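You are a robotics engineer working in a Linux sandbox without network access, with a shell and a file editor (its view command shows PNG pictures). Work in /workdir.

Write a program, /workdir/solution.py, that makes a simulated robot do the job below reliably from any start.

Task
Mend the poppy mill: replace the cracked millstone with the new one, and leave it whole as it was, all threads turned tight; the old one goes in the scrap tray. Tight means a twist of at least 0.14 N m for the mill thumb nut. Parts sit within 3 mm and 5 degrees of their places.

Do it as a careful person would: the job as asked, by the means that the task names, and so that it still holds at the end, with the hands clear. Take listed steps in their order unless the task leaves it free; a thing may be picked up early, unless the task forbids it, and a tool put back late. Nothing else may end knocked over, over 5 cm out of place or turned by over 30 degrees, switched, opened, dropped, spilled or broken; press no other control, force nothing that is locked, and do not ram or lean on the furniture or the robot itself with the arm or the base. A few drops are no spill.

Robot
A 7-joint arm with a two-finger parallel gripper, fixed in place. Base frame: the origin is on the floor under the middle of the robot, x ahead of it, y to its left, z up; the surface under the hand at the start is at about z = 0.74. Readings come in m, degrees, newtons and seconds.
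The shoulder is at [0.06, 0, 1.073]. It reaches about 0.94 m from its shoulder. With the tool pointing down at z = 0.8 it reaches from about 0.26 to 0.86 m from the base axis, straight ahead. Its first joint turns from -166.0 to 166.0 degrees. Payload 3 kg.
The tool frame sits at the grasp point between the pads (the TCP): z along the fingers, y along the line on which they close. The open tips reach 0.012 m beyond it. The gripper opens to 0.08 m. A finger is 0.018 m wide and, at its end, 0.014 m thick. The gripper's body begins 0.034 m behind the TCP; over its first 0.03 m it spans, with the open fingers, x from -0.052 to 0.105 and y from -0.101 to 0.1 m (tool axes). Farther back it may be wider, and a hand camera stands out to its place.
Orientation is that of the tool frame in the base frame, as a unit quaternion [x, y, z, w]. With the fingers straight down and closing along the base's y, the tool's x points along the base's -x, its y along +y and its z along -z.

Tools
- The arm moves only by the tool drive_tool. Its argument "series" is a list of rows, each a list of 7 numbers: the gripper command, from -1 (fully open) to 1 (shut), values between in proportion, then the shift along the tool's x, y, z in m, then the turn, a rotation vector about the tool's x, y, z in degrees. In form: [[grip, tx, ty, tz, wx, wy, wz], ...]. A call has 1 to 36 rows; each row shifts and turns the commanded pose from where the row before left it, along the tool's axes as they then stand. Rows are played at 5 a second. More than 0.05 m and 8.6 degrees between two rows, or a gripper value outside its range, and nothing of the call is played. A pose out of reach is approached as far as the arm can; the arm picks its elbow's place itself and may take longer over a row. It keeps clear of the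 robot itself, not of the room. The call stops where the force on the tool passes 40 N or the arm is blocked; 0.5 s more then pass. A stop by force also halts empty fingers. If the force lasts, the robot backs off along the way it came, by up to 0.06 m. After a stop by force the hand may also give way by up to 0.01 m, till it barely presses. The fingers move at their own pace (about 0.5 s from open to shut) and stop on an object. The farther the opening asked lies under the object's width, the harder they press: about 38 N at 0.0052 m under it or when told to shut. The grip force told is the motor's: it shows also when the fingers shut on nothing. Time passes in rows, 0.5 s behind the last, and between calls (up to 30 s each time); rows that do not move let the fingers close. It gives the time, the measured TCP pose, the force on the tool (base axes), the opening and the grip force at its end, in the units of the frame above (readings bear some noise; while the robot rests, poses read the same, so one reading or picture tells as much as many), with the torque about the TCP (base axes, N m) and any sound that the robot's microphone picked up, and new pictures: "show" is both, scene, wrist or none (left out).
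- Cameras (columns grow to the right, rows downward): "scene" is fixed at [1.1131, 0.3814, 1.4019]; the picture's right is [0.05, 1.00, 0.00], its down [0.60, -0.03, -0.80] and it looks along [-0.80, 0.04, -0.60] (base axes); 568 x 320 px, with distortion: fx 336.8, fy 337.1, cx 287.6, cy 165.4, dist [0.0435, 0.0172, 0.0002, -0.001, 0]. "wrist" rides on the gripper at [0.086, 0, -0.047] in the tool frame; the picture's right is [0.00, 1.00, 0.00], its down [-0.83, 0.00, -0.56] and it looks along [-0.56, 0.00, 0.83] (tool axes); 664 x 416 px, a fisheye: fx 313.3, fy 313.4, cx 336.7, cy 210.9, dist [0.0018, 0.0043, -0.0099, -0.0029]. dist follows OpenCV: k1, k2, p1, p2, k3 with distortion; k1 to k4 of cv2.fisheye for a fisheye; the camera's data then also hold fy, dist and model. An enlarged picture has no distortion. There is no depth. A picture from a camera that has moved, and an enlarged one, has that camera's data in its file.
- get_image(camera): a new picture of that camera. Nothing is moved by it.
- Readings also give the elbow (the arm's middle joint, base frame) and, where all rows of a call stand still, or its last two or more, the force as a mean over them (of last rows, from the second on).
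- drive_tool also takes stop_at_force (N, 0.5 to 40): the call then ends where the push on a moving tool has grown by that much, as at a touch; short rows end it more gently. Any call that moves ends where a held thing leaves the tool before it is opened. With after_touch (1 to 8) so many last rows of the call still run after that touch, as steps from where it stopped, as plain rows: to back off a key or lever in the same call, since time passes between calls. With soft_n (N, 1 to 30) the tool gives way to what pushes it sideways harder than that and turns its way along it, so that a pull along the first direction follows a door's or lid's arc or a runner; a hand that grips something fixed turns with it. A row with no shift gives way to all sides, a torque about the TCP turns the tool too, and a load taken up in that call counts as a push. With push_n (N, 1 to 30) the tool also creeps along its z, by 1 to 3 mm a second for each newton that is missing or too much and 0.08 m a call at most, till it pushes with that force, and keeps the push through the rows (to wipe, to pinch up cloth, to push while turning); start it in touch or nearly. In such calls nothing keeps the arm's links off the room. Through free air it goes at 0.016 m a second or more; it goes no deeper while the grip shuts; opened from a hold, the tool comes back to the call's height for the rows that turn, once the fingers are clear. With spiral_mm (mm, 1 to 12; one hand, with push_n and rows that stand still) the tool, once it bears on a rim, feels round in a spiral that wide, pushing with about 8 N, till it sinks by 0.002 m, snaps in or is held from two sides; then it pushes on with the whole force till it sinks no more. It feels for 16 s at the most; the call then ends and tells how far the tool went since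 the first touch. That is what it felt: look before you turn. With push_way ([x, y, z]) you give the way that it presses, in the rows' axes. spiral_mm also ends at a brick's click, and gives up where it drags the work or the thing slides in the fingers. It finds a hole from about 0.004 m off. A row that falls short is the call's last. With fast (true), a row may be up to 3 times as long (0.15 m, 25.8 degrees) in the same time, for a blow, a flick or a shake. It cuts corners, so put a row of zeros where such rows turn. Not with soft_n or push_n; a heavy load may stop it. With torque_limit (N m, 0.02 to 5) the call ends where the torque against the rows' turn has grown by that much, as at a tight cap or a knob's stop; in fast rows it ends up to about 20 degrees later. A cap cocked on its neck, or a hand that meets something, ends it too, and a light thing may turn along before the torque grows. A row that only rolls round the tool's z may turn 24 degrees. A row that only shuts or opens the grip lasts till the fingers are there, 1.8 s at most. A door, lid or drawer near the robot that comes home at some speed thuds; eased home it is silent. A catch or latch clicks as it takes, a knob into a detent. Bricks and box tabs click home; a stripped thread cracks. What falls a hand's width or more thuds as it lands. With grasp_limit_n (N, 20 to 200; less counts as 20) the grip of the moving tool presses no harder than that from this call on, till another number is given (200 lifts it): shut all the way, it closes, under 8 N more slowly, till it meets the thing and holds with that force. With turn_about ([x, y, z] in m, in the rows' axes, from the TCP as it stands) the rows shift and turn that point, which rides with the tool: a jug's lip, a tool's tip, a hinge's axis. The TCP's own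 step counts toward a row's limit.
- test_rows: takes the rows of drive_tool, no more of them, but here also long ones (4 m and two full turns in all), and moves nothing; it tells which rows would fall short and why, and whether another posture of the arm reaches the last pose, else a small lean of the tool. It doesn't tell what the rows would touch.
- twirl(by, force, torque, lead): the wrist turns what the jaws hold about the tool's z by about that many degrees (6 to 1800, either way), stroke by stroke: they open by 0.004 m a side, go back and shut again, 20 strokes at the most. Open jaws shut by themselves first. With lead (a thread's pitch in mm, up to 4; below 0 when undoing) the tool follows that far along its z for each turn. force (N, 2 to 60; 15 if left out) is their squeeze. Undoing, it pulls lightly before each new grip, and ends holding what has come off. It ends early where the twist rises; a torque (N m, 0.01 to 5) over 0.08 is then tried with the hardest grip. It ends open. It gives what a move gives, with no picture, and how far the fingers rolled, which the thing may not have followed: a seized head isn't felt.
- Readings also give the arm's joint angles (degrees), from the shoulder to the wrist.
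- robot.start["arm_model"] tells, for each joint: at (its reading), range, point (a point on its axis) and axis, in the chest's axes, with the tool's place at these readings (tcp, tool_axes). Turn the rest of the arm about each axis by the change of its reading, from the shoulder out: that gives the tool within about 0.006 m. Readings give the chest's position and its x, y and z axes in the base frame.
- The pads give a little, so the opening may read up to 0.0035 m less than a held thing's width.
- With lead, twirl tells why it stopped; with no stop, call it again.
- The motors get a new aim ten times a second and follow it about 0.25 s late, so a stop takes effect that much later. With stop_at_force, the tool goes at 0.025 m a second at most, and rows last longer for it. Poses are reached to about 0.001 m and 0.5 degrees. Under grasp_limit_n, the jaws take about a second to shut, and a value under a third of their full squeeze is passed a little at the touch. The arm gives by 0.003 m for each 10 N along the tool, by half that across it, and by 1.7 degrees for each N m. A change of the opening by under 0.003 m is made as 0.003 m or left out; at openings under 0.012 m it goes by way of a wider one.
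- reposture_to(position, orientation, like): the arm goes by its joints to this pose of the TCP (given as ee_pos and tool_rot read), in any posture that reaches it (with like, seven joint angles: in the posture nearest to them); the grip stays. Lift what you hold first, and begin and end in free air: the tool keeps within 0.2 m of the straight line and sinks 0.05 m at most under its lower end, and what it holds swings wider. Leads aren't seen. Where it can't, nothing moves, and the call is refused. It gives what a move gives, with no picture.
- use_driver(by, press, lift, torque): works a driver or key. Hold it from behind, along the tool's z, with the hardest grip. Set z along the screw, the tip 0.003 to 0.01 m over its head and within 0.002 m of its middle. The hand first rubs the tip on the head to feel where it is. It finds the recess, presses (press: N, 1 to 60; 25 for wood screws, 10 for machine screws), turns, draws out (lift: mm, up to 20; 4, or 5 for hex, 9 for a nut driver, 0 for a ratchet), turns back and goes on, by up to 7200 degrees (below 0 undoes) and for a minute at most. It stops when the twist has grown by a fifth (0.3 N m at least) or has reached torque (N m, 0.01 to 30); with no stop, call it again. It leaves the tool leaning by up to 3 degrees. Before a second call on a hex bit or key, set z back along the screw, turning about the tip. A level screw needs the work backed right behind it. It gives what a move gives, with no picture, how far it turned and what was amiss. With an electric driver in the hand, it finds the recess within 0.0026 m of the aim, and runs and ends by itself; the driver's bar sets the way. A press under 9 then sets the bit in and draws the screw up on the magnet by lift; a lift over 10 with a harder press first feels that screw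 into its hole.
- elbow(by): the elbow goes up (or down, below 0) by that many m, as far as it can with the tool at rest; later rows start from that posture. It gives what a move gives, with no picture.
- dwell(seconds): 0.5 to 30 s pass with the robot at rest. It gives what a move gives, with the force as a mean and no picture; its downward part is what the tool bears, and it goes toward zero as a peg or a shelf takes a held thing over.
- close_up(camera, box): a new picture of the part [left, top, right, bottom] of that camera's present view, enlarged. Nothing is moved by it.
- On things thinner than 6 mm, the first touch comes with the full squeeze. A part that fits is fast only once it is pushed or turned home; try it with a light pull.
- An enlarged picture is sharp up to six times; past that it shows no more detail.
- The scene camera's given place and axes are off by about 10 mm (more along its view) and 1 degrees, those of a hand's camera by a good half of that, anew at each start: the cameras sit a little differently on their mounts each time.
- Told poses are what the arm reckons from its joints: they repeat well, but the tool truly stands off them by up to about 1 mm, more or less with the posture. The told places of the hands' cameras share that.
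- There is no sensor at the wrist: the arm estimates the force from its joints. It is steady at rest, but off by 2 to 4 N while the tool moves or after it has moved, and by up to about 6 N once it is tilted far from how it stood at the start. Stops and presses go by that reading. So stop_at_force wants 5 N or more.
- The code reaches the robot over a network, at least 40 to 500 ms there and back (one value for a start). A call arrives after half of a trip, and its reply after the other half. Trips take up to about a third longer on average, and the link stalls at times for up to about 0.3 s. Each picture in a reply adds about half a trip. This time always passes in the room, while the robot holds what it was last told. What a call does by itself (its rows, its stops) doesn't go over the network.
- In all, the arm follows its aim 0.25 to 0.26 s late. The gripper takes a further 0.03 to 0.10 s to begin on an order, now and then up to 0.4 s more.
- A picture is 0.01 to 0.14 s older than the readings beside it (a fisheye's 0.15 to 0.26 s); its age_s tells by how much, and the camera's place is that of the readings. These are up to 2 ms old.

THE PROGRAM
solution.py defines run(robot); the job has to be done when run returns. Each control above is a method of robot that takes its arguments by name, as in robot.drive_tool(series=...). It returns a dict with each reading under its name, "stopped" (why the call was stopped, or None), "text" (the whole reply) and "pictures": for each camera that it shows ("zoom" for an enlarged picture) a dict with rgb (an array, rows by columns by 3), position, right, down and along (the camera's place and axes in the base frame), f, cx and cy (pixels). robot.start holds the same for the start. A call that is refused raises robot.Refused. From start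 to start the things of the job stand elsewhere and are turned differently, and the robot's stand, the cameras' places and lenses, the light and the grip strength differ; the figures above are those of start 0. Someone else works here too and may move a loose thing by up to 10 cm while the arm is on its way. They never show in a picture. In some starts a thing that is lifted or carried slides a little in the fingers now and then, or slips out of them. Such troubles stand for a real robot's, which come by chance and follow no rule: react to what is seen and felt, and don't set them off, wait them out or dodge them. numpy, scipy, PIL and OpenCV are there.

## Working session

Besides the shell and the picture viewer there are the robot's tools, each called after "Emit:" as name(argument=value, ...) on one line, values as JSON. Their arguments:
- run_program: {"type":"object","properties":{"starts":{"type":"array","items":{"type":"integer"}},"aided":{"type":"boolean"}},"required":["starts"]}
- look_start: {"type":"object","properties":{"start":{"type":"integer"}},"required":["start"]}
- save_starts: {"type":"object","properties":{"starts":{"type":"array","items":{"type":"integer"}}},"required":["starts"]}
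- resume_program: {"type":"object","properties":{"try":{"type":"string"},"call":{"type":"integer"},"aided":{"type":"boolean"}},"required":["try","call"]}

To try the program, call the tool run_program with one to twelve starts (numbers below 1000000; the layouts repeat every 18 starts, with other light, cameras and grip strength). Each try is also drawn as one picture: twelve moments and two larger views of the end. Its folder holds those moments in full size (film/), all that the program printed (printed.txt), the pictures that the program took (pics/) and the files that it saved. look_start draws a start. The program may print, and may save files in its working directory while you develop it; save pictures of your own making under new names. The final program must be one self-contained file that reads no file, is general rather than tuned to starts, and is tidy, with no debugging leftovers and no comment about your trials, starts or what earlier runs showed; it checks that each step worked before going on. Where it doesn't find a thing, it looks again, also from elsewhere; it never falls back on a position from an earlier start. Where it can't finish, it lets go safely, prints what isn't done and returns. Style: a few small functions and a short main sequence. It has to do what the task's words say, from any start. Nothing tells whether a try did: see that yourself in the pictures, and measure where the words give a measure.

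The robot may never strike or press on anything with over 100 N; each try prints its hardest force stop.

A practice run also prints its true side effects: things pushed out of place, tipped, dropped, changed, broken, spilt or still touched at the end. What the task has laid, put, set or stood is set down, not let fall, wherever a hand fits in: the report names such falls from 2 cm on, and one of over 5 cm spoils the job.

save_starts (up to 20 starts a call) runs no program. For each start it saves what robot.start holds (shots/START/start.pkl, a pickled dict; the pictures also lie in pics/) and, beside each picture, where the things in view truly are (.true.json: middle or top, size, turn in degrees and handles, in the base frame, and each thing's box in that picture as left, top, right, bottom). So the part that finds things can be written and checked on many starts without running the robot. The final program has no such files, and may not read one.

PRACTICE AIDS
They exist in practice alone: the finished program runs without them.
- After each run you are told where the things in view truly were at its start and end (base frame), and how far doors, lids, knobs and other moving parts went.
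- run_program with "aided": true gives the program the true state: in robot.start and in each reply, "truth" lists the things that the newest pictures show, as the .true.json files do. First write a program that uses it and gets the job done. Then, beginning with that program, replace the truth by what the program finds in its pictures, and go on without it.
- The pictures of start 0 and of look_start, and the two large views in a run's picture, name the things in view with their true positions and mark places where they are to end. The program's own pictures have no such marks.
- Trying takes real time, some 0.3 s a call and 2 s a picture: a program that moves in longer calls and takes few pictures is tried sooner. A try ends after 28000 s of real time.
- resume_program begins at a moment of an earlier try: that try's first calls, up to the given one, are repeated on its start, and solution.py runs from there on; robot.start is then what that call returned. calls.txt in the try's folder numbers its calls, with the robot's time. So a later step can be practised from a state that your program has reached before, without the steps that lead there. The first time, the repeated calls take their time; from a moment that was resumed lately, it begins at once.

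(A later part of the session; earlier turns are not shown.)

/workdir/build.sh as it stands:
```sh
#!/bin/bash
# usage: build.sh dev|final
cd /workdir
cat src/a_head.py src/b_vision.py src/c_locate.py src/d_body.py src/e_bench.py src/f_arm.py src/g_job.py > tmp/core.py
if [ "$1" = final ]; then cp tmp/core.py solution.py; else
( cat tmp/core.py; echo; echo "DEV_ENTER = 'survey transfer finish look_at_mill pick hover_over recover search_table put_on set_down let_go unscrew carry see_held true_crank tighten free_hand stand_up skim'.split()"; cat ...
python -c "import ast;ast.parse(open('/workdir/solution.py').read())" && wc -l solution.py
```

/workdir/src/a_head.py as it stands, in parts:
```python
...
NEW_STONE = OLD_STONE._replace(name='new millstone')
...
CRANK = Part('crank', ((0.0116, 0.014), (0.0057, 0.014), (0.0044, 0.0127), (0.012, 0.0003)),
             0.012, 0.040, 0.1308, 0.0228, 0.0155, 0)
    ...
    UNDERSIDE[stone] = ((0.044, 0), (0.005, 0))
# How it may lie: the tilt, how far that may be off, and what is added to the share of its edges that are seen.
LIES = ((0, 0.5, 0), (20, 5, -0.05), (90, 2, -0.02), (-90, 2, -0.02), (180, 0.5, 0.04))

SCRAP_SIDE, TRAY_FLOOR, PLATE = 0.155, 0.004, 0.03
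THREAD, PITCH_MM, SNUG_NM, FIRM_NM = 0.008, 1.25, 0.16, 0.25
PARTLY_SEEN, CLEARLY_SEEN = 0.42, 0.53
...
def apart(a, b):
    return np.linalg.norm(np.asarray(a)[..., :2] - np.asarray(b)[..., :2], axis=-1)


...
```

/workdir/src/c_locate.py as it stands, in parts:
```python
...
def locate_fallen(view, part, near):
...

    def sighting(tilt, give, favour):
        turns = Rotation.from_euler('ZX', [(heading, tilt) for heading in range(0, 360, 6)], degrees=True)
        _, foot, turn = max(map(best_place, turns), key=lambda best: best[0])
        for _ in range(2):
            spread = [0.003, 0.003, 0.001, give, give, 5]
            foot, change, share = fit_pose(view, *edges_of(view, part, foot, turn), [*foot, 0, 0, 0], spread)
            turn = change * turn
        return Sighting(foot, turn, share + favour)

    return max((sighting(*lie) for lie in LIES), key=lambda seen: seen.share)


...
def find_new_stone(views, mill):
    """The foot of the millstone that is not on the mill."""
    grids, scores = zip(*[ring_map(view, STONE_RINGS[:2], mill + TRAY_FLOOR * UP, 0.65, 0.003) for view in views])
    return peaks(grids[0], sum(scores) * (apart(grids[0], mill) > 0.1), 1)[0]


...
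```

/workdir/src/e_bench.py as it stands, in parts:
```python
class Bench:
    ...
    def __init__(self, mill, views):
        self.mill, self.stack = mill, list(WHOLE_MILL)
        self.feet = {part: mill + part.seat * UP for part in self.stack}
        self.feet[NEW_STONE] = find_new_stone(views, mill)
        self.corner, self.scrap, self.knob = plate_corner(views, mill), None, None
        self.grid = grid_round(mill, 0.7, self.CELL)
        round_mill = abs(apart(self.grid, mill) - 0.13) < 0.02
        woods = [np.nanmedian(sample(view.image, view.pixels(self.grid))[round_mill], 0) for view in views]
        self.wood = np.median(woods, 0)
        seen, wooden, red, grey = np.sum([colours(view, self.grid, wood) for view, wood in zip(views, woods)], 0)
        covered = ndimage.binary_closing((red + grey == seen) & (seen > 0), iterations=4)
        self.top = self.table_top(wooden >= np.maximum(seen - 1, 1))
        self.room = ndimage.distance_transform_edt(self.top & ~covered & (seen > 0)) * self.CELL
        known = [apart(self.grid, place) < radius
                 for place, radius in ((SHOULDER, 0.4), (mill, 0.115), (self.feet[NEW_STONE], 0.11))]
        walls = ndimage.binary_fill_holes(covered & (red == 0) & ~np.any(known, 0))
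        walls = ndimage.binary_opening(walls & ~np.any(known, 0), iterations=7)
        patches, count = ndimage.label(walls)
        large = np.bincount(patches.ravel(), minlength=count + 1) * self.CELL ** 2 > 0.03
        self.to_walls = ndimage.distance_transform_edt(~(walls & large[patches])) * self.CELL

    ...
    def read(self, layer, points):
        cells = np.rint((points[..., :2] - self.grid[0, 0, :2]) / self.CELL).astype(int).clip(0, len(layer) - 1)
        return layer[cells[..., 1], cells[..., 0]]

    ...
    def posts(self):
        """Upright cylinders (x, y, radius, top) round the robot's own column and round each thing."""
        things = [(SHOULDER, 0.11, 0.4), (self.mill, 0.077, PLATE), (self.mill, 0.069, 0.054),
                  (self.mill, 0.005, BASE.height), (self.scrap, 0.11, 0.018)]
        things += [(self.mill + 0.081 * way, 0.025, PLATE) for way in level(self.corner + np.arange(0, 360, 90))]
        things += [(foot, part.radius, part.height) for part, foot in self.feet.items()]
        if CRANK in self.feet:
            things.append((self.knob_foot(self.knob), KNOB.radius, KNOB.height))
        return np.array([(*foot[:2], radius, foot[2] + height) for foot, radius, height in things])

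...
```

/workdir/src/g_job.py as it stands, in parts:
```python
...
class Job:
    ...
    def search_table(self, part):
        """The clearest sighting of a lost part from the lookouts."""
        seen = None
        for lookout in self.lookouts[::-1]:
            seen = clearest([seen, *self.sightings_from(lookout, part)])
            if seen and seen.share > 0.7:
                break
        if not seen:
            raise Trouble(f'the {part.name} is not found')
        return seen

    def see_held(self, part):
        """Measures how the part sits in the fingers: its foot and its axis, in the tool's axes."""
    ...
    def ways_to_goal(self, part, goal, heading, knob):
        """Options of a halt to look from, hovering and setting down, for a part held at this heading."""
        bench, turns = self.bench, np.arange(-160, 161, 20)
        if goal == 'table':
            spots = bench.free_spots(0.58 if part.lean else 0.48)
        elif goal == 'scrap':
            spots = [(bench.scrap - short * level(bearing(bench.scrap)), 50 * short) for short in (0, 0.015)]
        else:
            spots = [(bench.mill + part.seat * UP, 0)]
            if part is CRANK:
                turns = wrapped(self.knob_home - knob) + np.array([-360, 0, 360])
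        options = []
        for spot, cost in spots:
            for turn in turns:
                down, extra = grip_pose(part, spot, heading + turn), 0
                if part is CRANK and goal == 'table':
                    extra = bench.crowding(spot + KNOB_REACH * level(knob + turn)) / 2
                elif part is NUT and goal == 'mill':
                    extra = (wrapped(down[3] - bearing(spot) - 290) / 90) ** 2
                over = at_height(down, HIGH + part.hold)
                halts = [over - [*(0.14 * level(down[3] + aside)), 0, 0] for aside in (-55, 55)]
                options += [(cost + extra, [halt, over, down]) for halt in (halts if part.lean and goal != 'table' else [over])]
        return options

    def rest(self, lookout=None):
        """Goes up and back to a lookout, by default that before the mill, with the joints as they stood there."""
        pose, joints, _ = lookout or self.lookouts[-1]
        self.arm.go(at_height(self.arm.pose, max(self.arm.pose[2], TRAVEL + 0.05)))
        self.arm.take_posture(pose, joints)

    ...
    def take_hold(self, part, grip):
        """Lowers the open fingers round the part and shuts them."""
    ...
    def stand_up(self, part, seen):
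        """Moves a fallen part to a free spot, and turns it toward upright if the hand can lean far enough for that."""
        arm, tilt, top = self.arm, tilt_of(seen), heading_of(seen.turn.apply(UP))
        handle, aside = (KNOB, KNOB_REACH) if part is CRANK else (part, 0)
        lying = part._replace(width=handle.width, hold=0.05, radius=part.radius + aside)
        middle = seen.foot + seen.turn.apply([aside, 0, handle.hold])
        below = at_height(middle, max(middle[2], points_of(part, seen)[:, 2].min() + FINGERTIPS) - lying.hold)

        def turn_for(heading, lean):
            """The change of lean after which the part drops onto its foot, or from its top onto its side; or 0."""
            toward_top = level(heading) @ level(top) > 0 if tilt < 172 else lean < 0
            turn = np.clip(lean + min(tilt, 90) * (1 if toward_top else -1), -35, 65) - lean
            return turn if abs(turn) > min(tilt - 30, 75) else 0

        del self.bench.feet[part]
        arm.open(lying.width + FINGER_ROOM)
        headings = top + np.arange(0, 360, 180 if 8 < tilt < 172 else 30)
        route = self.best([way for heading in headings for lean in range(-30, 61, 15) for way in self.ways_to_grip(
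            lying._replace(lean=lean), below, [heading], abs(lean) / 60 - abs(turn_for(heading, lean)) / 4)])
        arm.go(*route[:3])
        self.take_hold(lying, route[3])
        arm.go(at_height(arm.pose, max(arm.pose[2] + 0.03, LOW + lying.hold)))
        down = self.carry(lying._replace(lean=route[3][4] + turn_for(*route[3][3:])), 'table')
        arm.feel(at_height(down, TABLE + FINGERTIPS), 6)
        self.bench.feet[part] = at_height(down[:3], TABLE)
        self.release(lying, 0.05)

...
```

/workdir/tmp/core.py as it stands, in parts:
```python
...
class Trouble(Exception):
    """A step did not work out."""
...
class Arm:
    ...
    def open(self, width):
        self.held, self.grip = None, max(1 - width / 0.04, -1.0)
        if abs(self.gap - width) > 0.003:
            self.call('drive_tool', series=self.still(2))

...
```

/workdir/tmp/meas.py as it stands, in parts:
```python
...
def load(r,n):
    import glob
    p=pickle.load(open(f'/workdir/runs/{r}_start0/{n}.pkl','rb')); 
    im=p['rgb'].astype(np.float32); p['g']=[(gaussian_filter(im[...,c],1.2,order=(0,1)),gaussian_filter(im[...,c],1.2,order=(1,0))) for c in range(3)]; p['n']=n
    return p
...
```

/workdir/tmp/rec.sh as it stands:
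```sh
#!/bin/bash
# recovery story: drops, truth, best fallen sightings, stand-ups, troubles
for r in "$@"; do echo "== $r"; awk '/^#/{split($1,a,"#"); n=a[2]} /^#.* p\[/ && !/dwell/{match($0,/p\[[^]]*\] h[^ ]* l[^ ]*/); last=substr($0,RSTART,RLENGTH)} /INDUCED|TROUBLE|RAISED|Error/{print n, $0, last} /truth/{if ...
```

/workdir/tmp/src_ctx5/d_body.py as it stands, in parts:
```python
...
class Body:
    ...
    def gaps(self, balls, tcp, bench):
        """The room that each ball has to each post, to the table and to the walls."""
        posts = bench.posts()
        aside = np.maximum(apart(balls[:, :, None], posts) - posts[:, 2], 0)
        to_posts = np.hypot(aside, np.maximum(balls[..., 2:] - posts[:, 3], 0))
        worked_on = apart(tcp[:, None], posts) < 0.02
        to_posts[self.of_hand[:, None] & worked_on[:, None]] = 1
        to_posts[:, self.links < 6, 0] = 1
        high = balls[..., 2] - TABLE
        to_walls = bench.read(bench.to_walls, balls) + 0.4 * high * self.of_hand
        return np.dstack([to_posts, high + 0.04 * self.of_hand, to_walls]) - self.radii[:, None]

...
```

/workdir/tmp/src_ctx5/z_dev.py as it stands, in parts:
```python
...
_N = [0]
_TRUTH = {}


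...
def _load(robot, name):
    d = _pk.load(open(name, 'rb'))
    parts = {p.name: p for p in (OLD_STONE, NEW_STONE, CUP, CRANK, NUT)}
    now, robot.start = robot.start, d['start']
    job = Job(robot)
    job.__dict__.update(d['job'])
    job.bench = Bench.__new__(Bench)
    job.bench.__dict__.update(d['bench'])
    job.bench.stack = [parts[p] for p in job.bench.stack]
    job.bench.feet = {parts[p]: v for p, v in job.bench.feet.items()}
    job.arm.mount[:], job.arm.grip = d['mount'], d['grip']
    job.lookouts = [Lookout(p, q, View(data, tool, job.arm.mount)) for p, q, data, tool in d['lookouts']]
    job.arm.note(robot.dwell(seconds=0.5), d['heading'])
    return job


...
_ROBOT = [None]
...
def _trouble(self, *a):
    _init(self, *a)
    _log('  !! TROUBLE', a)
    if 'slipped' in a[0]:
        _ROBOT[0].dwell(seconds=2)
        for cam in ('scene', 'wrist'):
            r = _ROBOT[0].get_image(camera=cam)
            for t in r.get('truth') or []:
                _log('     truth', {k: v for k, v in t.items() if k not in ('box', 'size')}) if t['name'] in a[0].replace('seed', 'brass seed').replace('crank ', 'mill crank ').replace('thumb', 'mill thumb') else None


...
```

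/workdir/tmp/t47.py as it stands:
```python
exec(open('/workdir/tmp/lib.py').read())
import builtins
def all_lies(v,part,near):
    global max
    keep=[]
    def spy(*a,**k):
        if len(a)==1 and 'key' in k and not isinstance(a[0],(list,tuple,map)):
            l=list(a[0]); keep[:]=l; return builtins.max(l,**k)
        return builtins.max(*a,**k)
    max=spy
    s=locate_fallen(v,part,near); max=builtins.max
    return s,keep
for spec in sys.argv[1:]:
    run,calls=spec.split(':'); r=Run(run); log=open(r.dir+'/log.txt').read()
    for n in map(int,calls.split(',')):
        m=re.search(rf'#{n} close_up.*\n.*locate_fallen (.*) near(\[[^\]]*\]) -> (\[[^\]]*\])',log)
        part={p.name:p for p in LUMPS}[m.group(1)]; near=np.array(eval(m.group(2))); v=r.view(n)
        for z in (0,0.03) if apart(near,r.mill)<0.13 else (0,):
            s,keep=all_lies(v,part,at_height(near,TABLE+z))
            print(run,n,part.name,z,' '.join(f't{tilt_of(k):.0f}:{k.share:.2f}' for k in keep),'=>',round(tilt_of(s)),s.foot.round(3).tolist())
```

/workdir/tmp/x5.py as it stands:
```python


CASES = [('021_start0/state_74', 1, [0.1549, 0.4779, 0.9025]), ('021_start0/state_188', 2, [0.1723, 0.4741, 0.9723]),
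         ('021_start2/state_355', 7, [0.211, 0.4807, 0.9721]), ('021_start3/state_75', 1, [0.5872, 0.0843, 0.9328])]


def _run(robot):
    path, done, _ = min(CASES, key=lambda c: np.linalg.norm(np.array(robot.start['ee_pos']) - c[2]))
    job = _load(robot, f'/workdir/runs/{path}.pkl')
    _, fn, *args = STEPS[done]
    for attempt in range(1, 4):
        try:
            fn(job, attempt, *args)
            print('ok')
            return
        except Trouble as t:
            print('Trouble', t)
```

```bash
cd /workdir; tmp/rec.sh 024_start0 025_start2 | head -50; grep -A22 -m1 ">> stand_up" runs/024_start0/log.txt | cut -c1-170|tail -20;  grep -A22 -m1 ">> stand_up" runs/025_start2/log.txt | cut -c1-170 | tail -20
```

```text
== 024_start0
15  LF crank near[0.379,0.422,0.74] -> [0.442,0.383,0.753] tilt 86 az -143 share 0.79
18 >> stand_up crank
19 TROUBLE (the arm has no free way there,) p[0.2027,0.3178,1.2195] h-113.7 l15.1
32  LF crank near[0.384,0.422,0.74] -> [0.442,0.384,0.753] tilt 86 az -144 share 0.80
32  LF crank near[0.384,0.422,0.77] -> [0.428,0.376,0.783] tilt 88 az -144 share 0.46
33  LF crank near[0.419,0.377,0.74] -> [0.442,0.384,0.753] tilt 87 az -144 share 0.81
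35 >> stand_up crank
36 TROUBLE (the arm has no free way there,) p[0.2022,0.3179,1.2193] h-114.1 l15.0
49  LF crank near[0.379,0.422,0.74] -> [0.442,0.383,0.753] tilt 86 az -144 share 0.79
50  LF crank near[0.419,0.377,0.74] -> [0.442,0.383,0.753] tilt 86 az -144 share 0.82
53 >> stand_up crank
54 TROUBLE (the arm has no free way there,) p[0.2021,0.3181,1.2194] h-113.8 l15.0
== 025_start2
15  LF crank near[0.187,0.475,0.74] -> [0.18,0.496,0.741] tilt 1 az -64 share 0.74
16  LF crank near[0.107,0.535,0.74] -> [0.123,0.577,0.751] tilt 83 az -175 share 0.51
19 >> stand_up crank
38  LF crank near[0.132,0.455,0.74] -> [0.123,0.514,0.74] tilt 0 az -131 share 0.54
46  LF crank near[0.132,0.46,0.74] -> [0.123,0.505,0.779] tilt 180 az -1 share 0.55
54  LF crank near[0.132,0.445,0.74] -> [0.122,0.514,0.745] tilt 10 az -171 share 0.47
58 >> stand_up crank
62 TROUBLE (the fingers met something above the crank,) p[0.1195,0.4426,0.7635] h-31.2 l59.0
85  LF crank near[0.132,0.465,0.74] -> [0.123,0.507,0.779] tilt 180 az 1 share 0.57
93  LF crank near[0.127,0.455,0.74] -> [0.123,0.516,0.746] tilt 11 az -158 share 0.50
97 >> stand_up crank
101 TROUBLE (the fingers met something above the crank,) p[0.1209,0.4447,0.7623] h-28.8 l59.0
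116  LF crank near[0.132,0.465,0.74] -> [0.131,0.512,0.78] tilt 180 az 89 share 0.54
124  LF crank near[0.137,0.47,0.74] -> [0.128,0.512,0.779] tilt 180 az -6 share 0.60
132  LF crank near[0.132,0.46,0.74] -> [0.125,0.524,0.741] tilt 0 az -126 share 0.59
136 >> stand_up crank
141 TROUBLE (the fingers met something above the crank,) p[0.1215,0.4492,0.7696] h-35.7 l59.6
#19 t500.5 drive_tool {'series': 2} p[0.2027, 0.3178, 1.2195] h-113.7 l15.1 gap0.0429 G0.0 F[-3.6, -0.6, 0.3] T[-0.11, -0.29, 0.22] q[58.0, -28.0, 6.0, 122.0, 2.0, 100.0,
  !! TROUBLE ('the arm has no free way there',)
>> transfer 2 crank table
>> free_hand
#20 t501.8 drive_tool {'series': 2} p[0.2027, 0.3178, 1.2195] h-113.7 l15.1 gap0.065 G0.1 F[-3.5, -0.6, 0.5] T[-0.11, -0.27, 0.23] q[58.0, -28.0, 6.0, 122.0, 2.0, 100.0, 
#21 t502.9 drive_tool {'series': 3, 'stop_at_force': 15} p[0.2027, 0.3178, 1.2194] h-113.7 l15.1 gap0.065 G0.0 F[-3.7, -0.6, 0.5] T[-0.12, -0.32, 0.22] q[58.0, -28.0, 6.0
>> recover crank 40
>> look_at_mill 40
#22 t503.7 reposture_to {'position': [0.2, 0.32, 1.22], 'orientation': [-0.54, 0.83, -0.07, -0.11], 'like': [59.2, -27.6, 5.3, 122.2, 1.5, 100.3, -2.3]} p[0.2027, 0.3178,
#23 t504.8 dwell {'seconds': 0.5} p[0.2027, 0.3178, 1.2195] h-113.7 l15.1 gap0.065 G0.1 F[-3.9, -0.8, 0.4] T[-0.1, -0.32, 0.23] q[58.0, -28.0, 6.0, 122.0, 2.0, 100.0, -3.
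#24 t507.2 drive_tool {'series': 9} p[0.2586, 0.4576, 1.0201] h-74.0 l0.0 gap0.065 G0.0 F[-1.7, 0.7, 1.4] T[-0.09, -0.22, 0.09] q[62.0, -5.0, 4.0, 132.0, 0.0, 52.0, -40.0
#25 close_up {'camera': 'wrist', 'box': [206.0, 0.0, 460.0, 254.0]}
  -- locate n9 r0.0688 near[0.2589, 0.457, 0.7401] reach0.012 -> [0.2588, 0.4572, 0.7406] ax[-0.1, 0.0] share 0.88 [0.2s]
#26 close_up {'camera': 'wrist', 'box': [276.0, 90.0, 388.0, 202.0]}
  -- locate n2 r0.012 near[0.2588, 0.4572, 0.8709] reach0.001 -> [0.2605, 0.4584, 0.8621] ax[-2.2, -1.7] share 0.13 [0.5s]
#27 close_up {'camera': 'wrist', 'box': [275.0, 104.0, 387.0, 216.0]}
  -- locate n2 r0.012 near[0.2588, 0.4572, 0.8909] reach0.001 -> [0.2602, 0.4576, 0.8782] ax[-0.5, -3.9] share 0.18 [0.5s]
>> search_table crank
#28 t510.7 reposture_to {'position': [0.2, 0.32, 1.22], 'orientation': [-0.54, 0.83, -0.07, -0.11], 'like': [59.2, -27.6, 5.3, 122.2, 1.5, 100.3, -2.3]} p[0.202, 0.3178, 
#29 t511.8 dwell {'seconds': 0.5} p[0.2022, 0.3179, 1.2193] h-114.1 l15.0 gap0.065 G0.1 F[0.7, -0.3, 0.5] T[-0.07, 0.22, 0.27] q[58.0, -28.0, 6.0, 122.0, 2.0, 100.0, -3.0
#20 t865.3 drive_tool {'series': 2} p[0.2167, 0.379, 1.22] h-112.2 l14.9 gap0.0429 G0.1 F[0.3, -1.5, -0.1] T[0.22, -0.05, 0.12] q[58.0, -17.0, 8.0, 113.0, 2.0, 99.0, -2.0
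#21 t868.1 drive_tool {'series': 9} p[0.1881, 0.4323, 0.9701] h-154.0 l0.2 gap0.0429 G0.1 F[-0.2, -2.9, 0.7] T[0.48, -0.05, 0.11] q[53.0, -8.0, 20.0, 144.0, 4.0, 44.0, 44
#22 t870.0 drive_tool {'series': 6} p[0.1882, 0.4333, 0.85] h-153.9 l-0.2 gap0.0429 G0.0 F[-0.9, -2.9, 1.6] T[0.52, 0.03, 0.1] q[52.0, 9.0, 20.0, 147.0, -8.0, 24.0, 53.0]
#23 t871.3 drive_tool {'series': 3} p[0.1882, 0.4333, 0.8501] h-153.9 l-0.2 gap0.0429 G0.1 F[-0.9, -2.9, 1.6] T[0.52, 0.01, 0.1] q[52.0, 9.0, 20.0, 147.0, -8.0, 24.0, 53.
#24 t872.6 drive_tool {'series': 3} p[0.1882, 0.4333, 0.8501] h-153.9 l-0.2 gap0.0429 G0.1 F[-0.9, -2.8, 1.5] T[0.51, 0.02, 0.1] q[52.0, 9.0, 20.0, 147.0, -8.0, 24.0, 53.
#25 t873.9 drive_tool {'series': 3} p[0.1877, 0.4324, 0.8499] h-154.5 l0.4 gap0.0429 G0.1 F[-0.9, -3.4, 1.4] T[0.54, 0.0, 0.09] q[52.0, 9.0, 20.0, 147.0, -7.0, 25.0, 52.0
#26 t879.0 drive_tool {'series': 22, 'stop_at_force': 10} p[0.1874, 0.4327, 0.7714] h-154.1 l0.0 gap0.0429 G0.0 F[-0.5, -2.3, 1.9] T[0.39, -0.09, -0.02] q[58.0, 23.0, 12.
#27 t880.3 drive_tool {'series': 2} p[0.1874, 0.4327, 0.7715] h-154.1 l0.1 gap0.0209 G42.3 F[-0.6, -2.3, 2.0] T[0.38, -0.11, -0.03] q[58.0, 23.0, 12.0, 144.0, -19.0, 14.0
#28 t882.0 drive_tool {'series': 5} p[0.1872, 0.4313, 0.8453] h-154.1 l0.1 gap0.0209 G42.0 F[-1.2, -2.6, 0.7] T[0.46, -0.13, 0.0] q[52.0, 10.0, 20.0, 147.0, -9.0, 24.0, 5
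>> carry crank table
>> skim crank [0.132, 0.445, 0.966, -154.122, -0.817]
#29 t884.7 drive_tool {'series': 9} p[0.1323, 0.4452, 0.863] h-153.6 l-0.7 gap0.0209 G41.6 F[-1.2, -2.6, -0.2] T[0.3, -0.06, -0.04] q[54.0, 7.0, 25.0, 147.0, -8.0, 26.0, 
#30 t889.7 drive_tool {'series': 29, 'stop_at_force': 6} p[0.1318, 0.4454, 0.7829] h-154.1 l-0.8 gap0.0209 G42.2 F[-0.7, -2.6, -0.6] T[0.42, -0.05, 0.05] q[62.0, 21.0, 15
#31 t891.0 drive_tool {'series': 2} p[0.1319, 0.4453, 0.783] h-154.1 l-0.8 gap0.0429 G0.1 F[-0.5, -2.6, 0.0] T[0.43, -0.02, 0.06] q[62.0, 21.0, 15.0, 144.0, -24.0, 16.0, 
#32 t894.7 drive_tool {'series': 15, 'stop_at_force': 15} p[0.1324, 0.4448, 0.8319] h-154.1 l-0.8 gap0.0429 G0.1 F[-1.0, -2.0, 2.9] T[0.27, -0.16, -0.03] q[56.0, 13.0, 22
>> search_table crank
#33 t896.8 drive_tool {'series': 7} p[0.1319, 0.4438, 1.0209] h-154.2 l-1.2 gap0.0429 G0.1 F[-0.2, -2.2, 0.2] T[0.32, -0.12, -0.05] q[54.0, -15.0, 26.0, 142.0, 8.0, 51.0,
#34 t898.9 reposture_to {'position': [0.22, 0.38, 1.22], 'orientation': [-0.55, 0.82, -0.07, -0.11], 'like': [58.9, -16.9, 7.2, 112.5, 1.7, 99.2, -2.1]} p[0.217, 0.3785, 
#35 t900.1 dwell {'seconds': 0.5} p[0.2169, 0.379, 1.22] h-112.2 l14.8 gap0.0429 G0.1 F[-1.9, -2.3, -0.8] T[0.22, -0.21, -0.02] q[56.0, -17.0, 10.0, 113.0, 2.0, 99.0, -3.
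#36 t901.6 drive_tool {'series': 2} p[0.2169, 0.379, 1.22] h-112.2 l14.8 gap0.0798 G0.0 F[-2.0, -2.4, -0.8] T[0.23, -0.21, -0.01] q[56.0, -17.0, 10.0, 113.0, 2.0, 99.0, -
```

View /workdir/runs/025_start2/film.png

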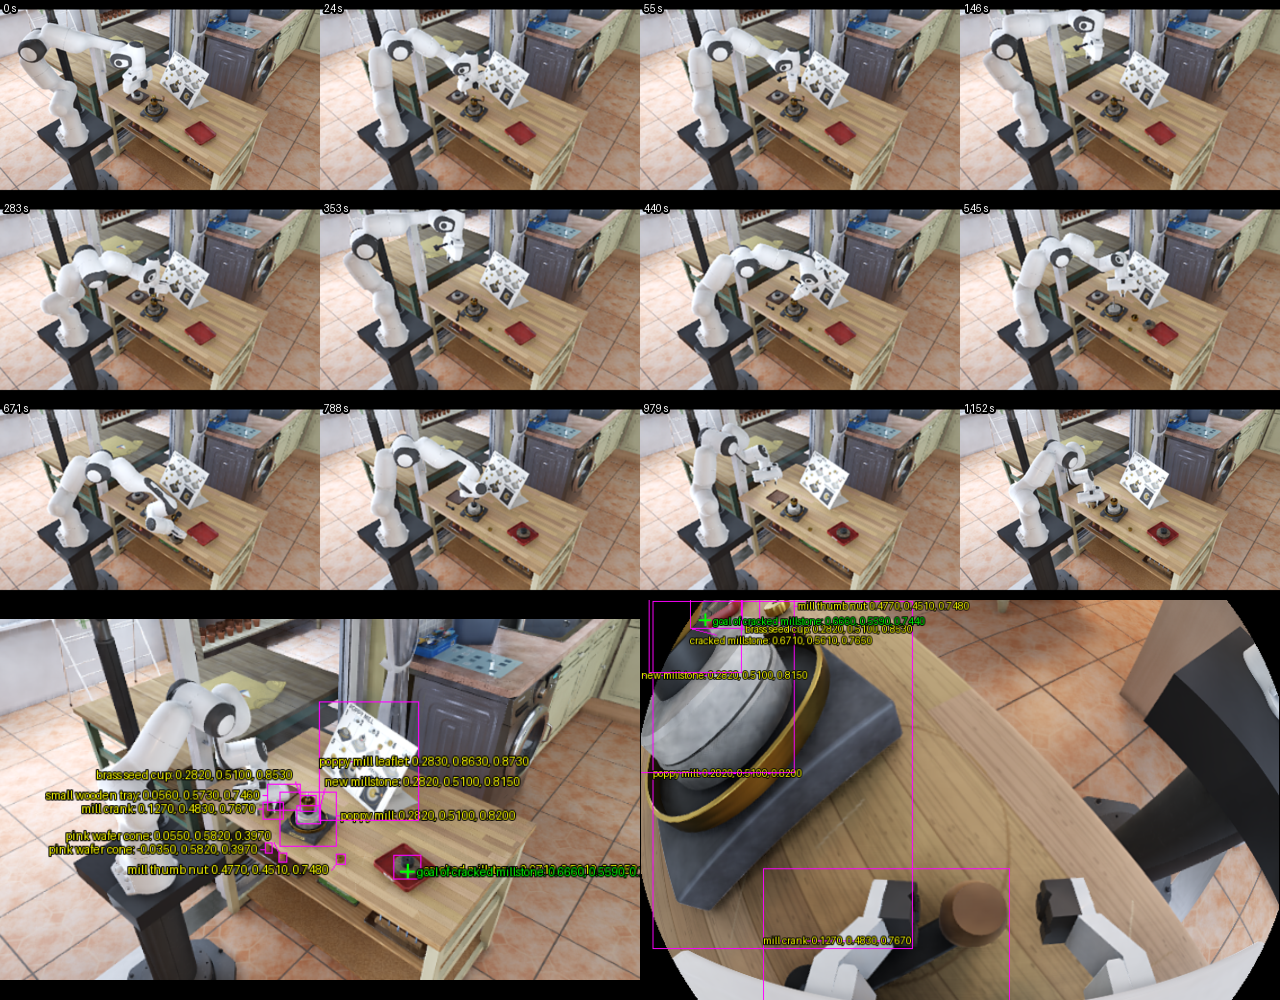

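```bash
cd /workdir; python - <<'E'
import pickle,glob,json
f=sorted(glob.glob('start0/pics/*.true.json')+glob.glob('shots/0/pics/*.true.json'))
for t in json.load(open(f[0])) if f else []:
    if isinstance(t,dict) and 'tray' in t.get('name',''): print(t)
p='src/a_head.py'; s=open(p).read()
old=s[s.index("# How it may lie"):s.index("\nSCRAP_SIDE")]
new='''# How it may lie: its pitch and roll, how far these may be off, and what is added to the share of its edges that is seen.
LIES = ((0, 0, 0.5, 0), (10, 0, 5, -0.05), (-18, 0, 5, -0.05), (0, 90, 2, -0.02), (0, -90, 2, -0.02), (0, 180, 0.5, 0.04))
'''
s=s.replace(old,new); open(p,'w').write(s)
p='src/c_locate.py'; s=open(p).read()
s=s.replace("def sighting(tilt, give, favour):","def sighting(pitch, roll, give, favour):").replace("Rotation.from_euler('ZX', [(heading, tilt) for","Rotation.from_euler('ZYX', [(heading, pitch, roll) for")
s=s.replace("    return max((sighting(*lie) for lie in LIES), key=lambda seen: seen.share)","    return max((sighting(*lie) for lie in (LIES[:-1] if part is CRANK else LIES)), key=lambda seen: seen.share)")
open(p,'w').write(s)
p='src/d_body.py'; s=open(p).read()
s=s.replace("worked_on = apart(tcp[:, None], posts) < 0.02","worked_on = apart(tcp[:, None], posts) < np.maximum(posts[:, 2], 0.02)")
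open(p,'w').write(s)
p='src/e_bench.py'; s=open(p).read()
s=s.replace("self.feet[NEW_STONE] = find_new_stone(views, mill)","self.feet[NEW_STONE] = self.tray = find_new_stone(views, mill)")
s=s.replace("(self.feet[NEW_STONE], 0.11))]","(self.tray, 0.11))]").replace("(self.scrap, 0.11, 0.018)]","(self.scrap, 0.11, 0.018), (self.tray, 0.09, 0.008)]")
open(p,'w').write(s)
p='src/g_job.py'; s=open(p).read()
s=s.replace("if part is CRANK and goal == 'table':","if part.name == CRANK.name and goal == 'table':")
s=s.replace("headings = top + np.arange(0, 360, 180 if 8 < tilt < 172 else 30)","headings = top + (np.add.outer([0, 180], [-15, 0, 15]).ravel() if 8 < tilt < 172 else np.arange(0, 360, 30))")
s=s.replace("        self.take_hold(lying, route[3])\n","        self.take_hold(lying, route[3])\n        self.knob_in_hand += 180\n")
open(p,'w').write(s)
p='src/z_dev.py'; s=open(p).read()
s=s.replace("    job.bench.stack = [parts","    job.bench.__dict__.setdefault('tray', TRAY0.get(name.split('/')[-2], job.bench.feet.get('new millstone')))\n    job.bench.stack = [parts")
s=s.replace("_TRUTH = {}","_TRUTH = {}\nTRAY0 = {'021_start2': np.array([0.055, 0.568, 0.744])}")
open(p,'w').write(s)
E
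ls shots | head -3; python - <<'E'
import glob,json
for f in sorted(glob.glob('/workdir/shots/*/**/*.true.json',recursive=True))[:36:2]:
    d=json.load(open(f)); d=d if isinstance(d,list) else d.get('things',d)
    print([(t['name'],t.get('size')) for t in d if 'tray' in t['name'] and 'scrap' not in t['name']],end=' ')
E
python tmp/t47.py 021_start2:235 025_start2:38,46,54,85,93,116 2>&1 | cut -c1-140
```

```text
0
1
10
[('small wooden tray', [0.14, 0.14, 0.012])] [] [] [] [('small wooden tray', [0.14, 0.14, 0.012])] [] [] [('small wooden tray', [0.14, 0.14, 0.012])] [('small wooden tray', [0.14, 0.14, 0.012])] [('small wooden tray', [0.14, 0.14, 0.012])] [] [('small wooden tray', [0.14, 0.14, 0.012])] [('small wooden tray', [0.14, 0.14, 0.012])] [] [('small wooden tray', [0.14, 0.14, 0.012])] [] [] [] 021_start2 235 cracked millstone 0 t0:0.38 t13:0.54 t19:0.72 t92:0.39 t92:0.41 t180:0.44 => 19 [0.563, 0.555, 0.753]
Traceback (most recent call last):
  File "/workdir/tmp/t47.py", line 18, in <module>
    for z in (0,0.03) if apart(near,r.mill)<0.13 else (0,):
                                    ^^^^^^
AttributeError: 'Run' object has no attribute 'mill'
```

```bash
cd /workdir; sed -i 's/(self.tray, 0.09, 0.008)/(self.tray, 0.1, 0.008)/' src/e_bench.py; ./build.sh dev tmp/x5.py
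```

```text
1469 solution.py
```

Emit:
resume_program(try="021_start0", call=188)

```text
start 0: the program ran to its end; ended at 689 s after 101 calls; force stops 0; side effects: none; picture: runs/027_start0/film.png
truly, at the start (base frame, m): poppy mill middle [0.259, 0.457, 0.82], turned -45.0 degrees; new millstone middle [0.033, 0.386, 0.765], turned 5.0 degrees; brass seed cup middle [0.259, 0.457, 0.853], turned -45.0 degrees; mill crank middle [0.289, 0.443, 0.889], turned -25.0 degrees; mill thumb nut middle [0.259, 0.457, 0.893], turned -45.0 degrees; cracked millstone middle [0.259, 0.457, 0.815], turned -45.0 degrees; scrap top [0.617, 0.476, 0.744], turned -15.0 degrees; poppy mill leaflet middle [0.228, 0.725, 0.873], turned 12.0 degrees; small wooden tray middle [0.033, 0.386, 0.746], turned 5.0 degrees
truly, at the end (base frame, m): poppy mill middle [0.259, 0.457, 0.82], turned -45.0 degrees; new millstone middle [0.033, 0.386, 0.765], turned 5.0 degrees; brass seed cup middle [0.259, 0.457, 0.853], turned -46.0 degrees; mill crank middle [-0.094, 0.557, 0.76], turned 104.0 degrees; mill thumb nut middle [0.428, 0.356, 0.748], turned 161.0 degrees; cracked millstone middle [0.259, 0.457, 0.815], turned -45.0 degrees; scrap top [0.618, 0.476, 0.744], turned -15.0 degrees; small wooden tray middle [0.033, 0.386, 0.746], turned 5.0 degrees; poppy mill leaflet middle [0.228, 0.725, 0.873], turned 12.0 degrees; sliding patio door middle [-0.295, 0.856, 1.022], slid to 0.95 (shut 0.0, open 0.95)
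truly, parts that move: sliding patio door slides from 0 (shut) to 950 (open) mm: 950 at the start, 950 to 950 on the way, 950 at the end
Trouble the arm has no free way there
ok
```

Emit:
resume_program(try="021_start2", call=355)

```text
start 2: the program ran to its end; ended at 1017 s after 82 calls; force stops 0; side effects: none; picture: runs/028_start2/film.png
truly, at the start (base frame, m): poppy mill middle [0.282, 0.51, 0.82], turned 9.0 degrees; new millstone middle [0.055, 0.568, 0.765], turned 4.0 degrees; brass seed cup middle [0.282, 0.51, 0.853], turned 9.0 degrees; mill crank middle [0.31, 0.525, 0.889], turned 29.0 degrees; mill thumb nut middle [0.282, 0.51, 0.893], turned 9.0 degrees; cracked millstone middle [0.282, 0.51, 0.815], turned 9.0 degrees; scrap top [0.651, 0.554, 0.744], turned -14.0 degrees
truly, at the end (base frame, m): poppy mill middle [0.282, 0.51, 0.82], turned 9.0 degrees; new millstone middle [0.282, 0.51, 0.815], turned 4.0 degrees; brass seed cup middle [0.282, 0.51, 0.853], turned -46.0 degrees; mill crank middle [0.311, 0.525, 0.888], turned 29.0 degrees; mill thumb nut middle [0.477, 0.451, 0.748], turned 141.0 degrees; cracked millstone middle [0.671, 0.561, 0.765], turned 120.0 degrees; scrap top [0.666, 0.559, 0.744], turned -11.0 degrees; small wooden tray middle [0.055, 0.568, 0.746], turned 4.0 degrees; poppy mill leaflet middle [0.283, 0.863, 0.873], turned -17.0 degrees; scrap tray middle [0.666, 0.559, 0.751], turned -11.0 degrees
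ok
```

```bash
cd /workdir; tmp/rec.sh 027_start0 028_start2 | head -40; grep -B12 -m1 "TROUBLE" runs/027_start0/log.txt | cut -c1-200
```

```text
== 027_start0
21  LF crank near[0.384,0.422,0.74] -> [0.443,0.383,0.752] tilt 86 az -143 share 0.80
22 >> stand_up crank
23 TROUBLE (the arm has no free way there,) p[0.3208,0.2339,1.2209] h-138.1 l14.9
36  LF crank near[0.419,0.377,0.74] -> [0.442,0.383,0.753] tilt 86 az -144 share 0.82
38 >> stand_up crank
55  LF crank near[0.444,0.462,0.74] -> [0.508,0.429,0.753] tilt 86 az -143 share 0.83
58 >> stand_up crank
78  LF crank near[-0.091,0.532,0.74] -> [-0.12,0.479,0.741] tilt 0 az 92 share 0.80
== 028_start2
15  LF crank near[0.192,0.475,0.74] -> [0.18,0.496,0.741] tilt 1 az -59 share 0.74
15  LF crank near[0.192,0.475,0.77] -> [0.205,0.495,0.781] tilt 86 az 9 share 0.57
16  LF crank near[0.107,0.535,0.74] -> [0.123,0.58,0.751] tilt 83 az -175 share 0.47
19 >> stand_up crank
36  LF crank near[0.437,0.56,0.74] -> [0.489,0.596,0.74] tilt 1 az 160 share 0.59
44  LF crank near[0.437,0.56,0.74] -> [0.488,0.596,0.74] tilt 0 az -102 share 0.69
52  LF crank near[0.437,0.56,0.74] -> [0.488,0.596,0.74] tilt 1 az 164 share 0.66
#19 t503.5 dwell {'seconds': 0.5} p[0.3198, 0.2346, 1.2211] h-138.1 l14.9 gap0.08 G0.1 F[-1.1, -1.3, 1.1] T[-0.07, 0.06, 0.17] q[50.0, -27.0, -6.0, 122.0, -2.0, 100.0, 3.0] 
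#20 get_image {'camera': 'wrist'}
#21 close_up {'camera': 'wrist', 'box': [328.0, 176.0, 440.0, 288.0]}
  -- locate_fallen crank near[0.384, 0.422, 0.74] -> [0.443, 0.383, 0.752] tilt 86 az -143 share 0.80 [3.0s]
  -- locate_fallen crank near[0.384, 0.422, 0.77] -> [0.433, 0.374, 0.781] tilt 87 az -142 share 0.41 [2.9s]
#22 close_up {'camera': 'wrist', 'box': [412.0, 170.0, 524.0, 282.0]}
  -- locate_fallen crank near[0.259, 0.542, 0.74] -> [0.255, 0.53, 0.74] tilt 0 az -89 share 0.33 [2.7s]
  -- locate_fallen crank near[0.259, 0.542, 0.77] -> [0.3, 0.484, 0.784] tilt 91 az -153 share 0.25 [2.6s]
>> stand_up crank Sighting(foot=array([0.44251311, 0.3833011 , 0.75201978]), turn=Rotation.from_matrix(array([[-0.60759585, -0.05182427, -0.7925538 ],
                            [ 0.79423513, -0.04495233, -0.60594542],
                            [-0.00422446, -0.99764399,  0.06847351]])), share=np.float64(0.8019895287958115))
#23 t517.0 drive_tool {'series': 2} p[0.3208, 0.2339, 1.2209] h-138.1 l14.9 gap0.0429 G0.0 F[-1.4, -1.4, 1.4] T[-0.02, 0.11, 0.01] q[50.0, -27.0, -6.0, 122.0, -2.0, 100.0, 3.0] 
  !! TROUBLE ('the arm has no free way there',)
```

```bash
cd /workdir; python - <<'E'
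p='src/g_job.py'; s=open(p).read()
s=s.replace("""            raise Trouble(f'the {part.name} is not found')
        return seen
""","""            raise Trouble(f'the {part.name} is not found')
        self.rest()
        return seen
""")
open(p,'w').write(s)
p='src/z_dev.py'; s=open(p).read()
s=s.replace("if 'slipped' in a[0]:","if 'slipped' in a[0] and _ROBOT[0].start.get('truth'):")
open(p,'w').write(s)
E
./build.sh dev; df -h /workdir | tail -1; cat tmp/mill.sh tmp/slips.sh
```

```text
1453 solution.py
/dev/vda        252G  3.6G   78G   5% /
#!/bin/bash
# mill sightings (mm off the calibrated place) with the stage they were made in; spirals; in-hand results
for r in "$@"; do python - "$r" <<'P'
import sys,re,numpy as np
r=sys.argv[1]; out=[]; stage=''; cal=None
for l in open(f'/workdir/runs/{r}/log.txt'):
    if l.startswith('>> '):
        w=l.split()
        if w[1] in('transfer','finish'): out.append('\n  '+' '.join(w[2:])[:22]+':')
        stage=w[1]
    if '-- calibrate' in l: cal=np.array(eval(re.findall(r'\[[^\]]*\]',l)[0]))
    m=re.search(r'locate n\d+ r(\S+) near(\[[^\]]*\]) reach\S+ -> (\[[^\]]*\]) ax(\[[^\]]*\]) share (\S+)',l)
    if m and cal is not None:
        f=np.array(eval(m.group(3))); 
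        if m.group(1)=='0.0688': out.append(f"{'H' if stage=='skim' else 'm'}({(f-cal)[0]*1e3:.1f},{(f-cal)[1]*1e3:.1f}|{m.group(5)[1:]})")
        elif stage=='see_held': d=(f-np.array(eval(m.group(2))))*1e3; out.append(f"h({d[0]:.1f},{d[1]:.1f},{d[2]:.1f},{np.hypot(*eval(m.group(4))):.0f}d|{m.group(5)[1:]})")
        else: out.append('p'+m.group(5)[1:])
    if 'spiral_mm' in l: out.append('SPIRAL')
    if 'crank_heading' in l: out.append('k%.1f'%float(l.split()[2]))
    if 'TROUBLE' in l: out.append('!!')
print(r,' '.join(out))
P
done
#!/bin/bash
# each trouble with the last move before it and the truth after it
for r in "$@"; do awk -v r=$(basename $r) '/^#.* p\[/ && !/dwell/{last=$0} /^>> (transfer|finish|survey)/{t=$0} /TROUBLE|RAISED|Error/{split(last,w," "); match(last,/p\[[^]]*\]/); print r, w[1], substr(t,4), substr(last,RSTART,RLENGTH), substr($0,14)} /truth/{if($0!=pt)print; pt=$0}' /workdir/runs/$(basename $r)/log.txt | sed "s/'//g" | cut -c1-200; done
```

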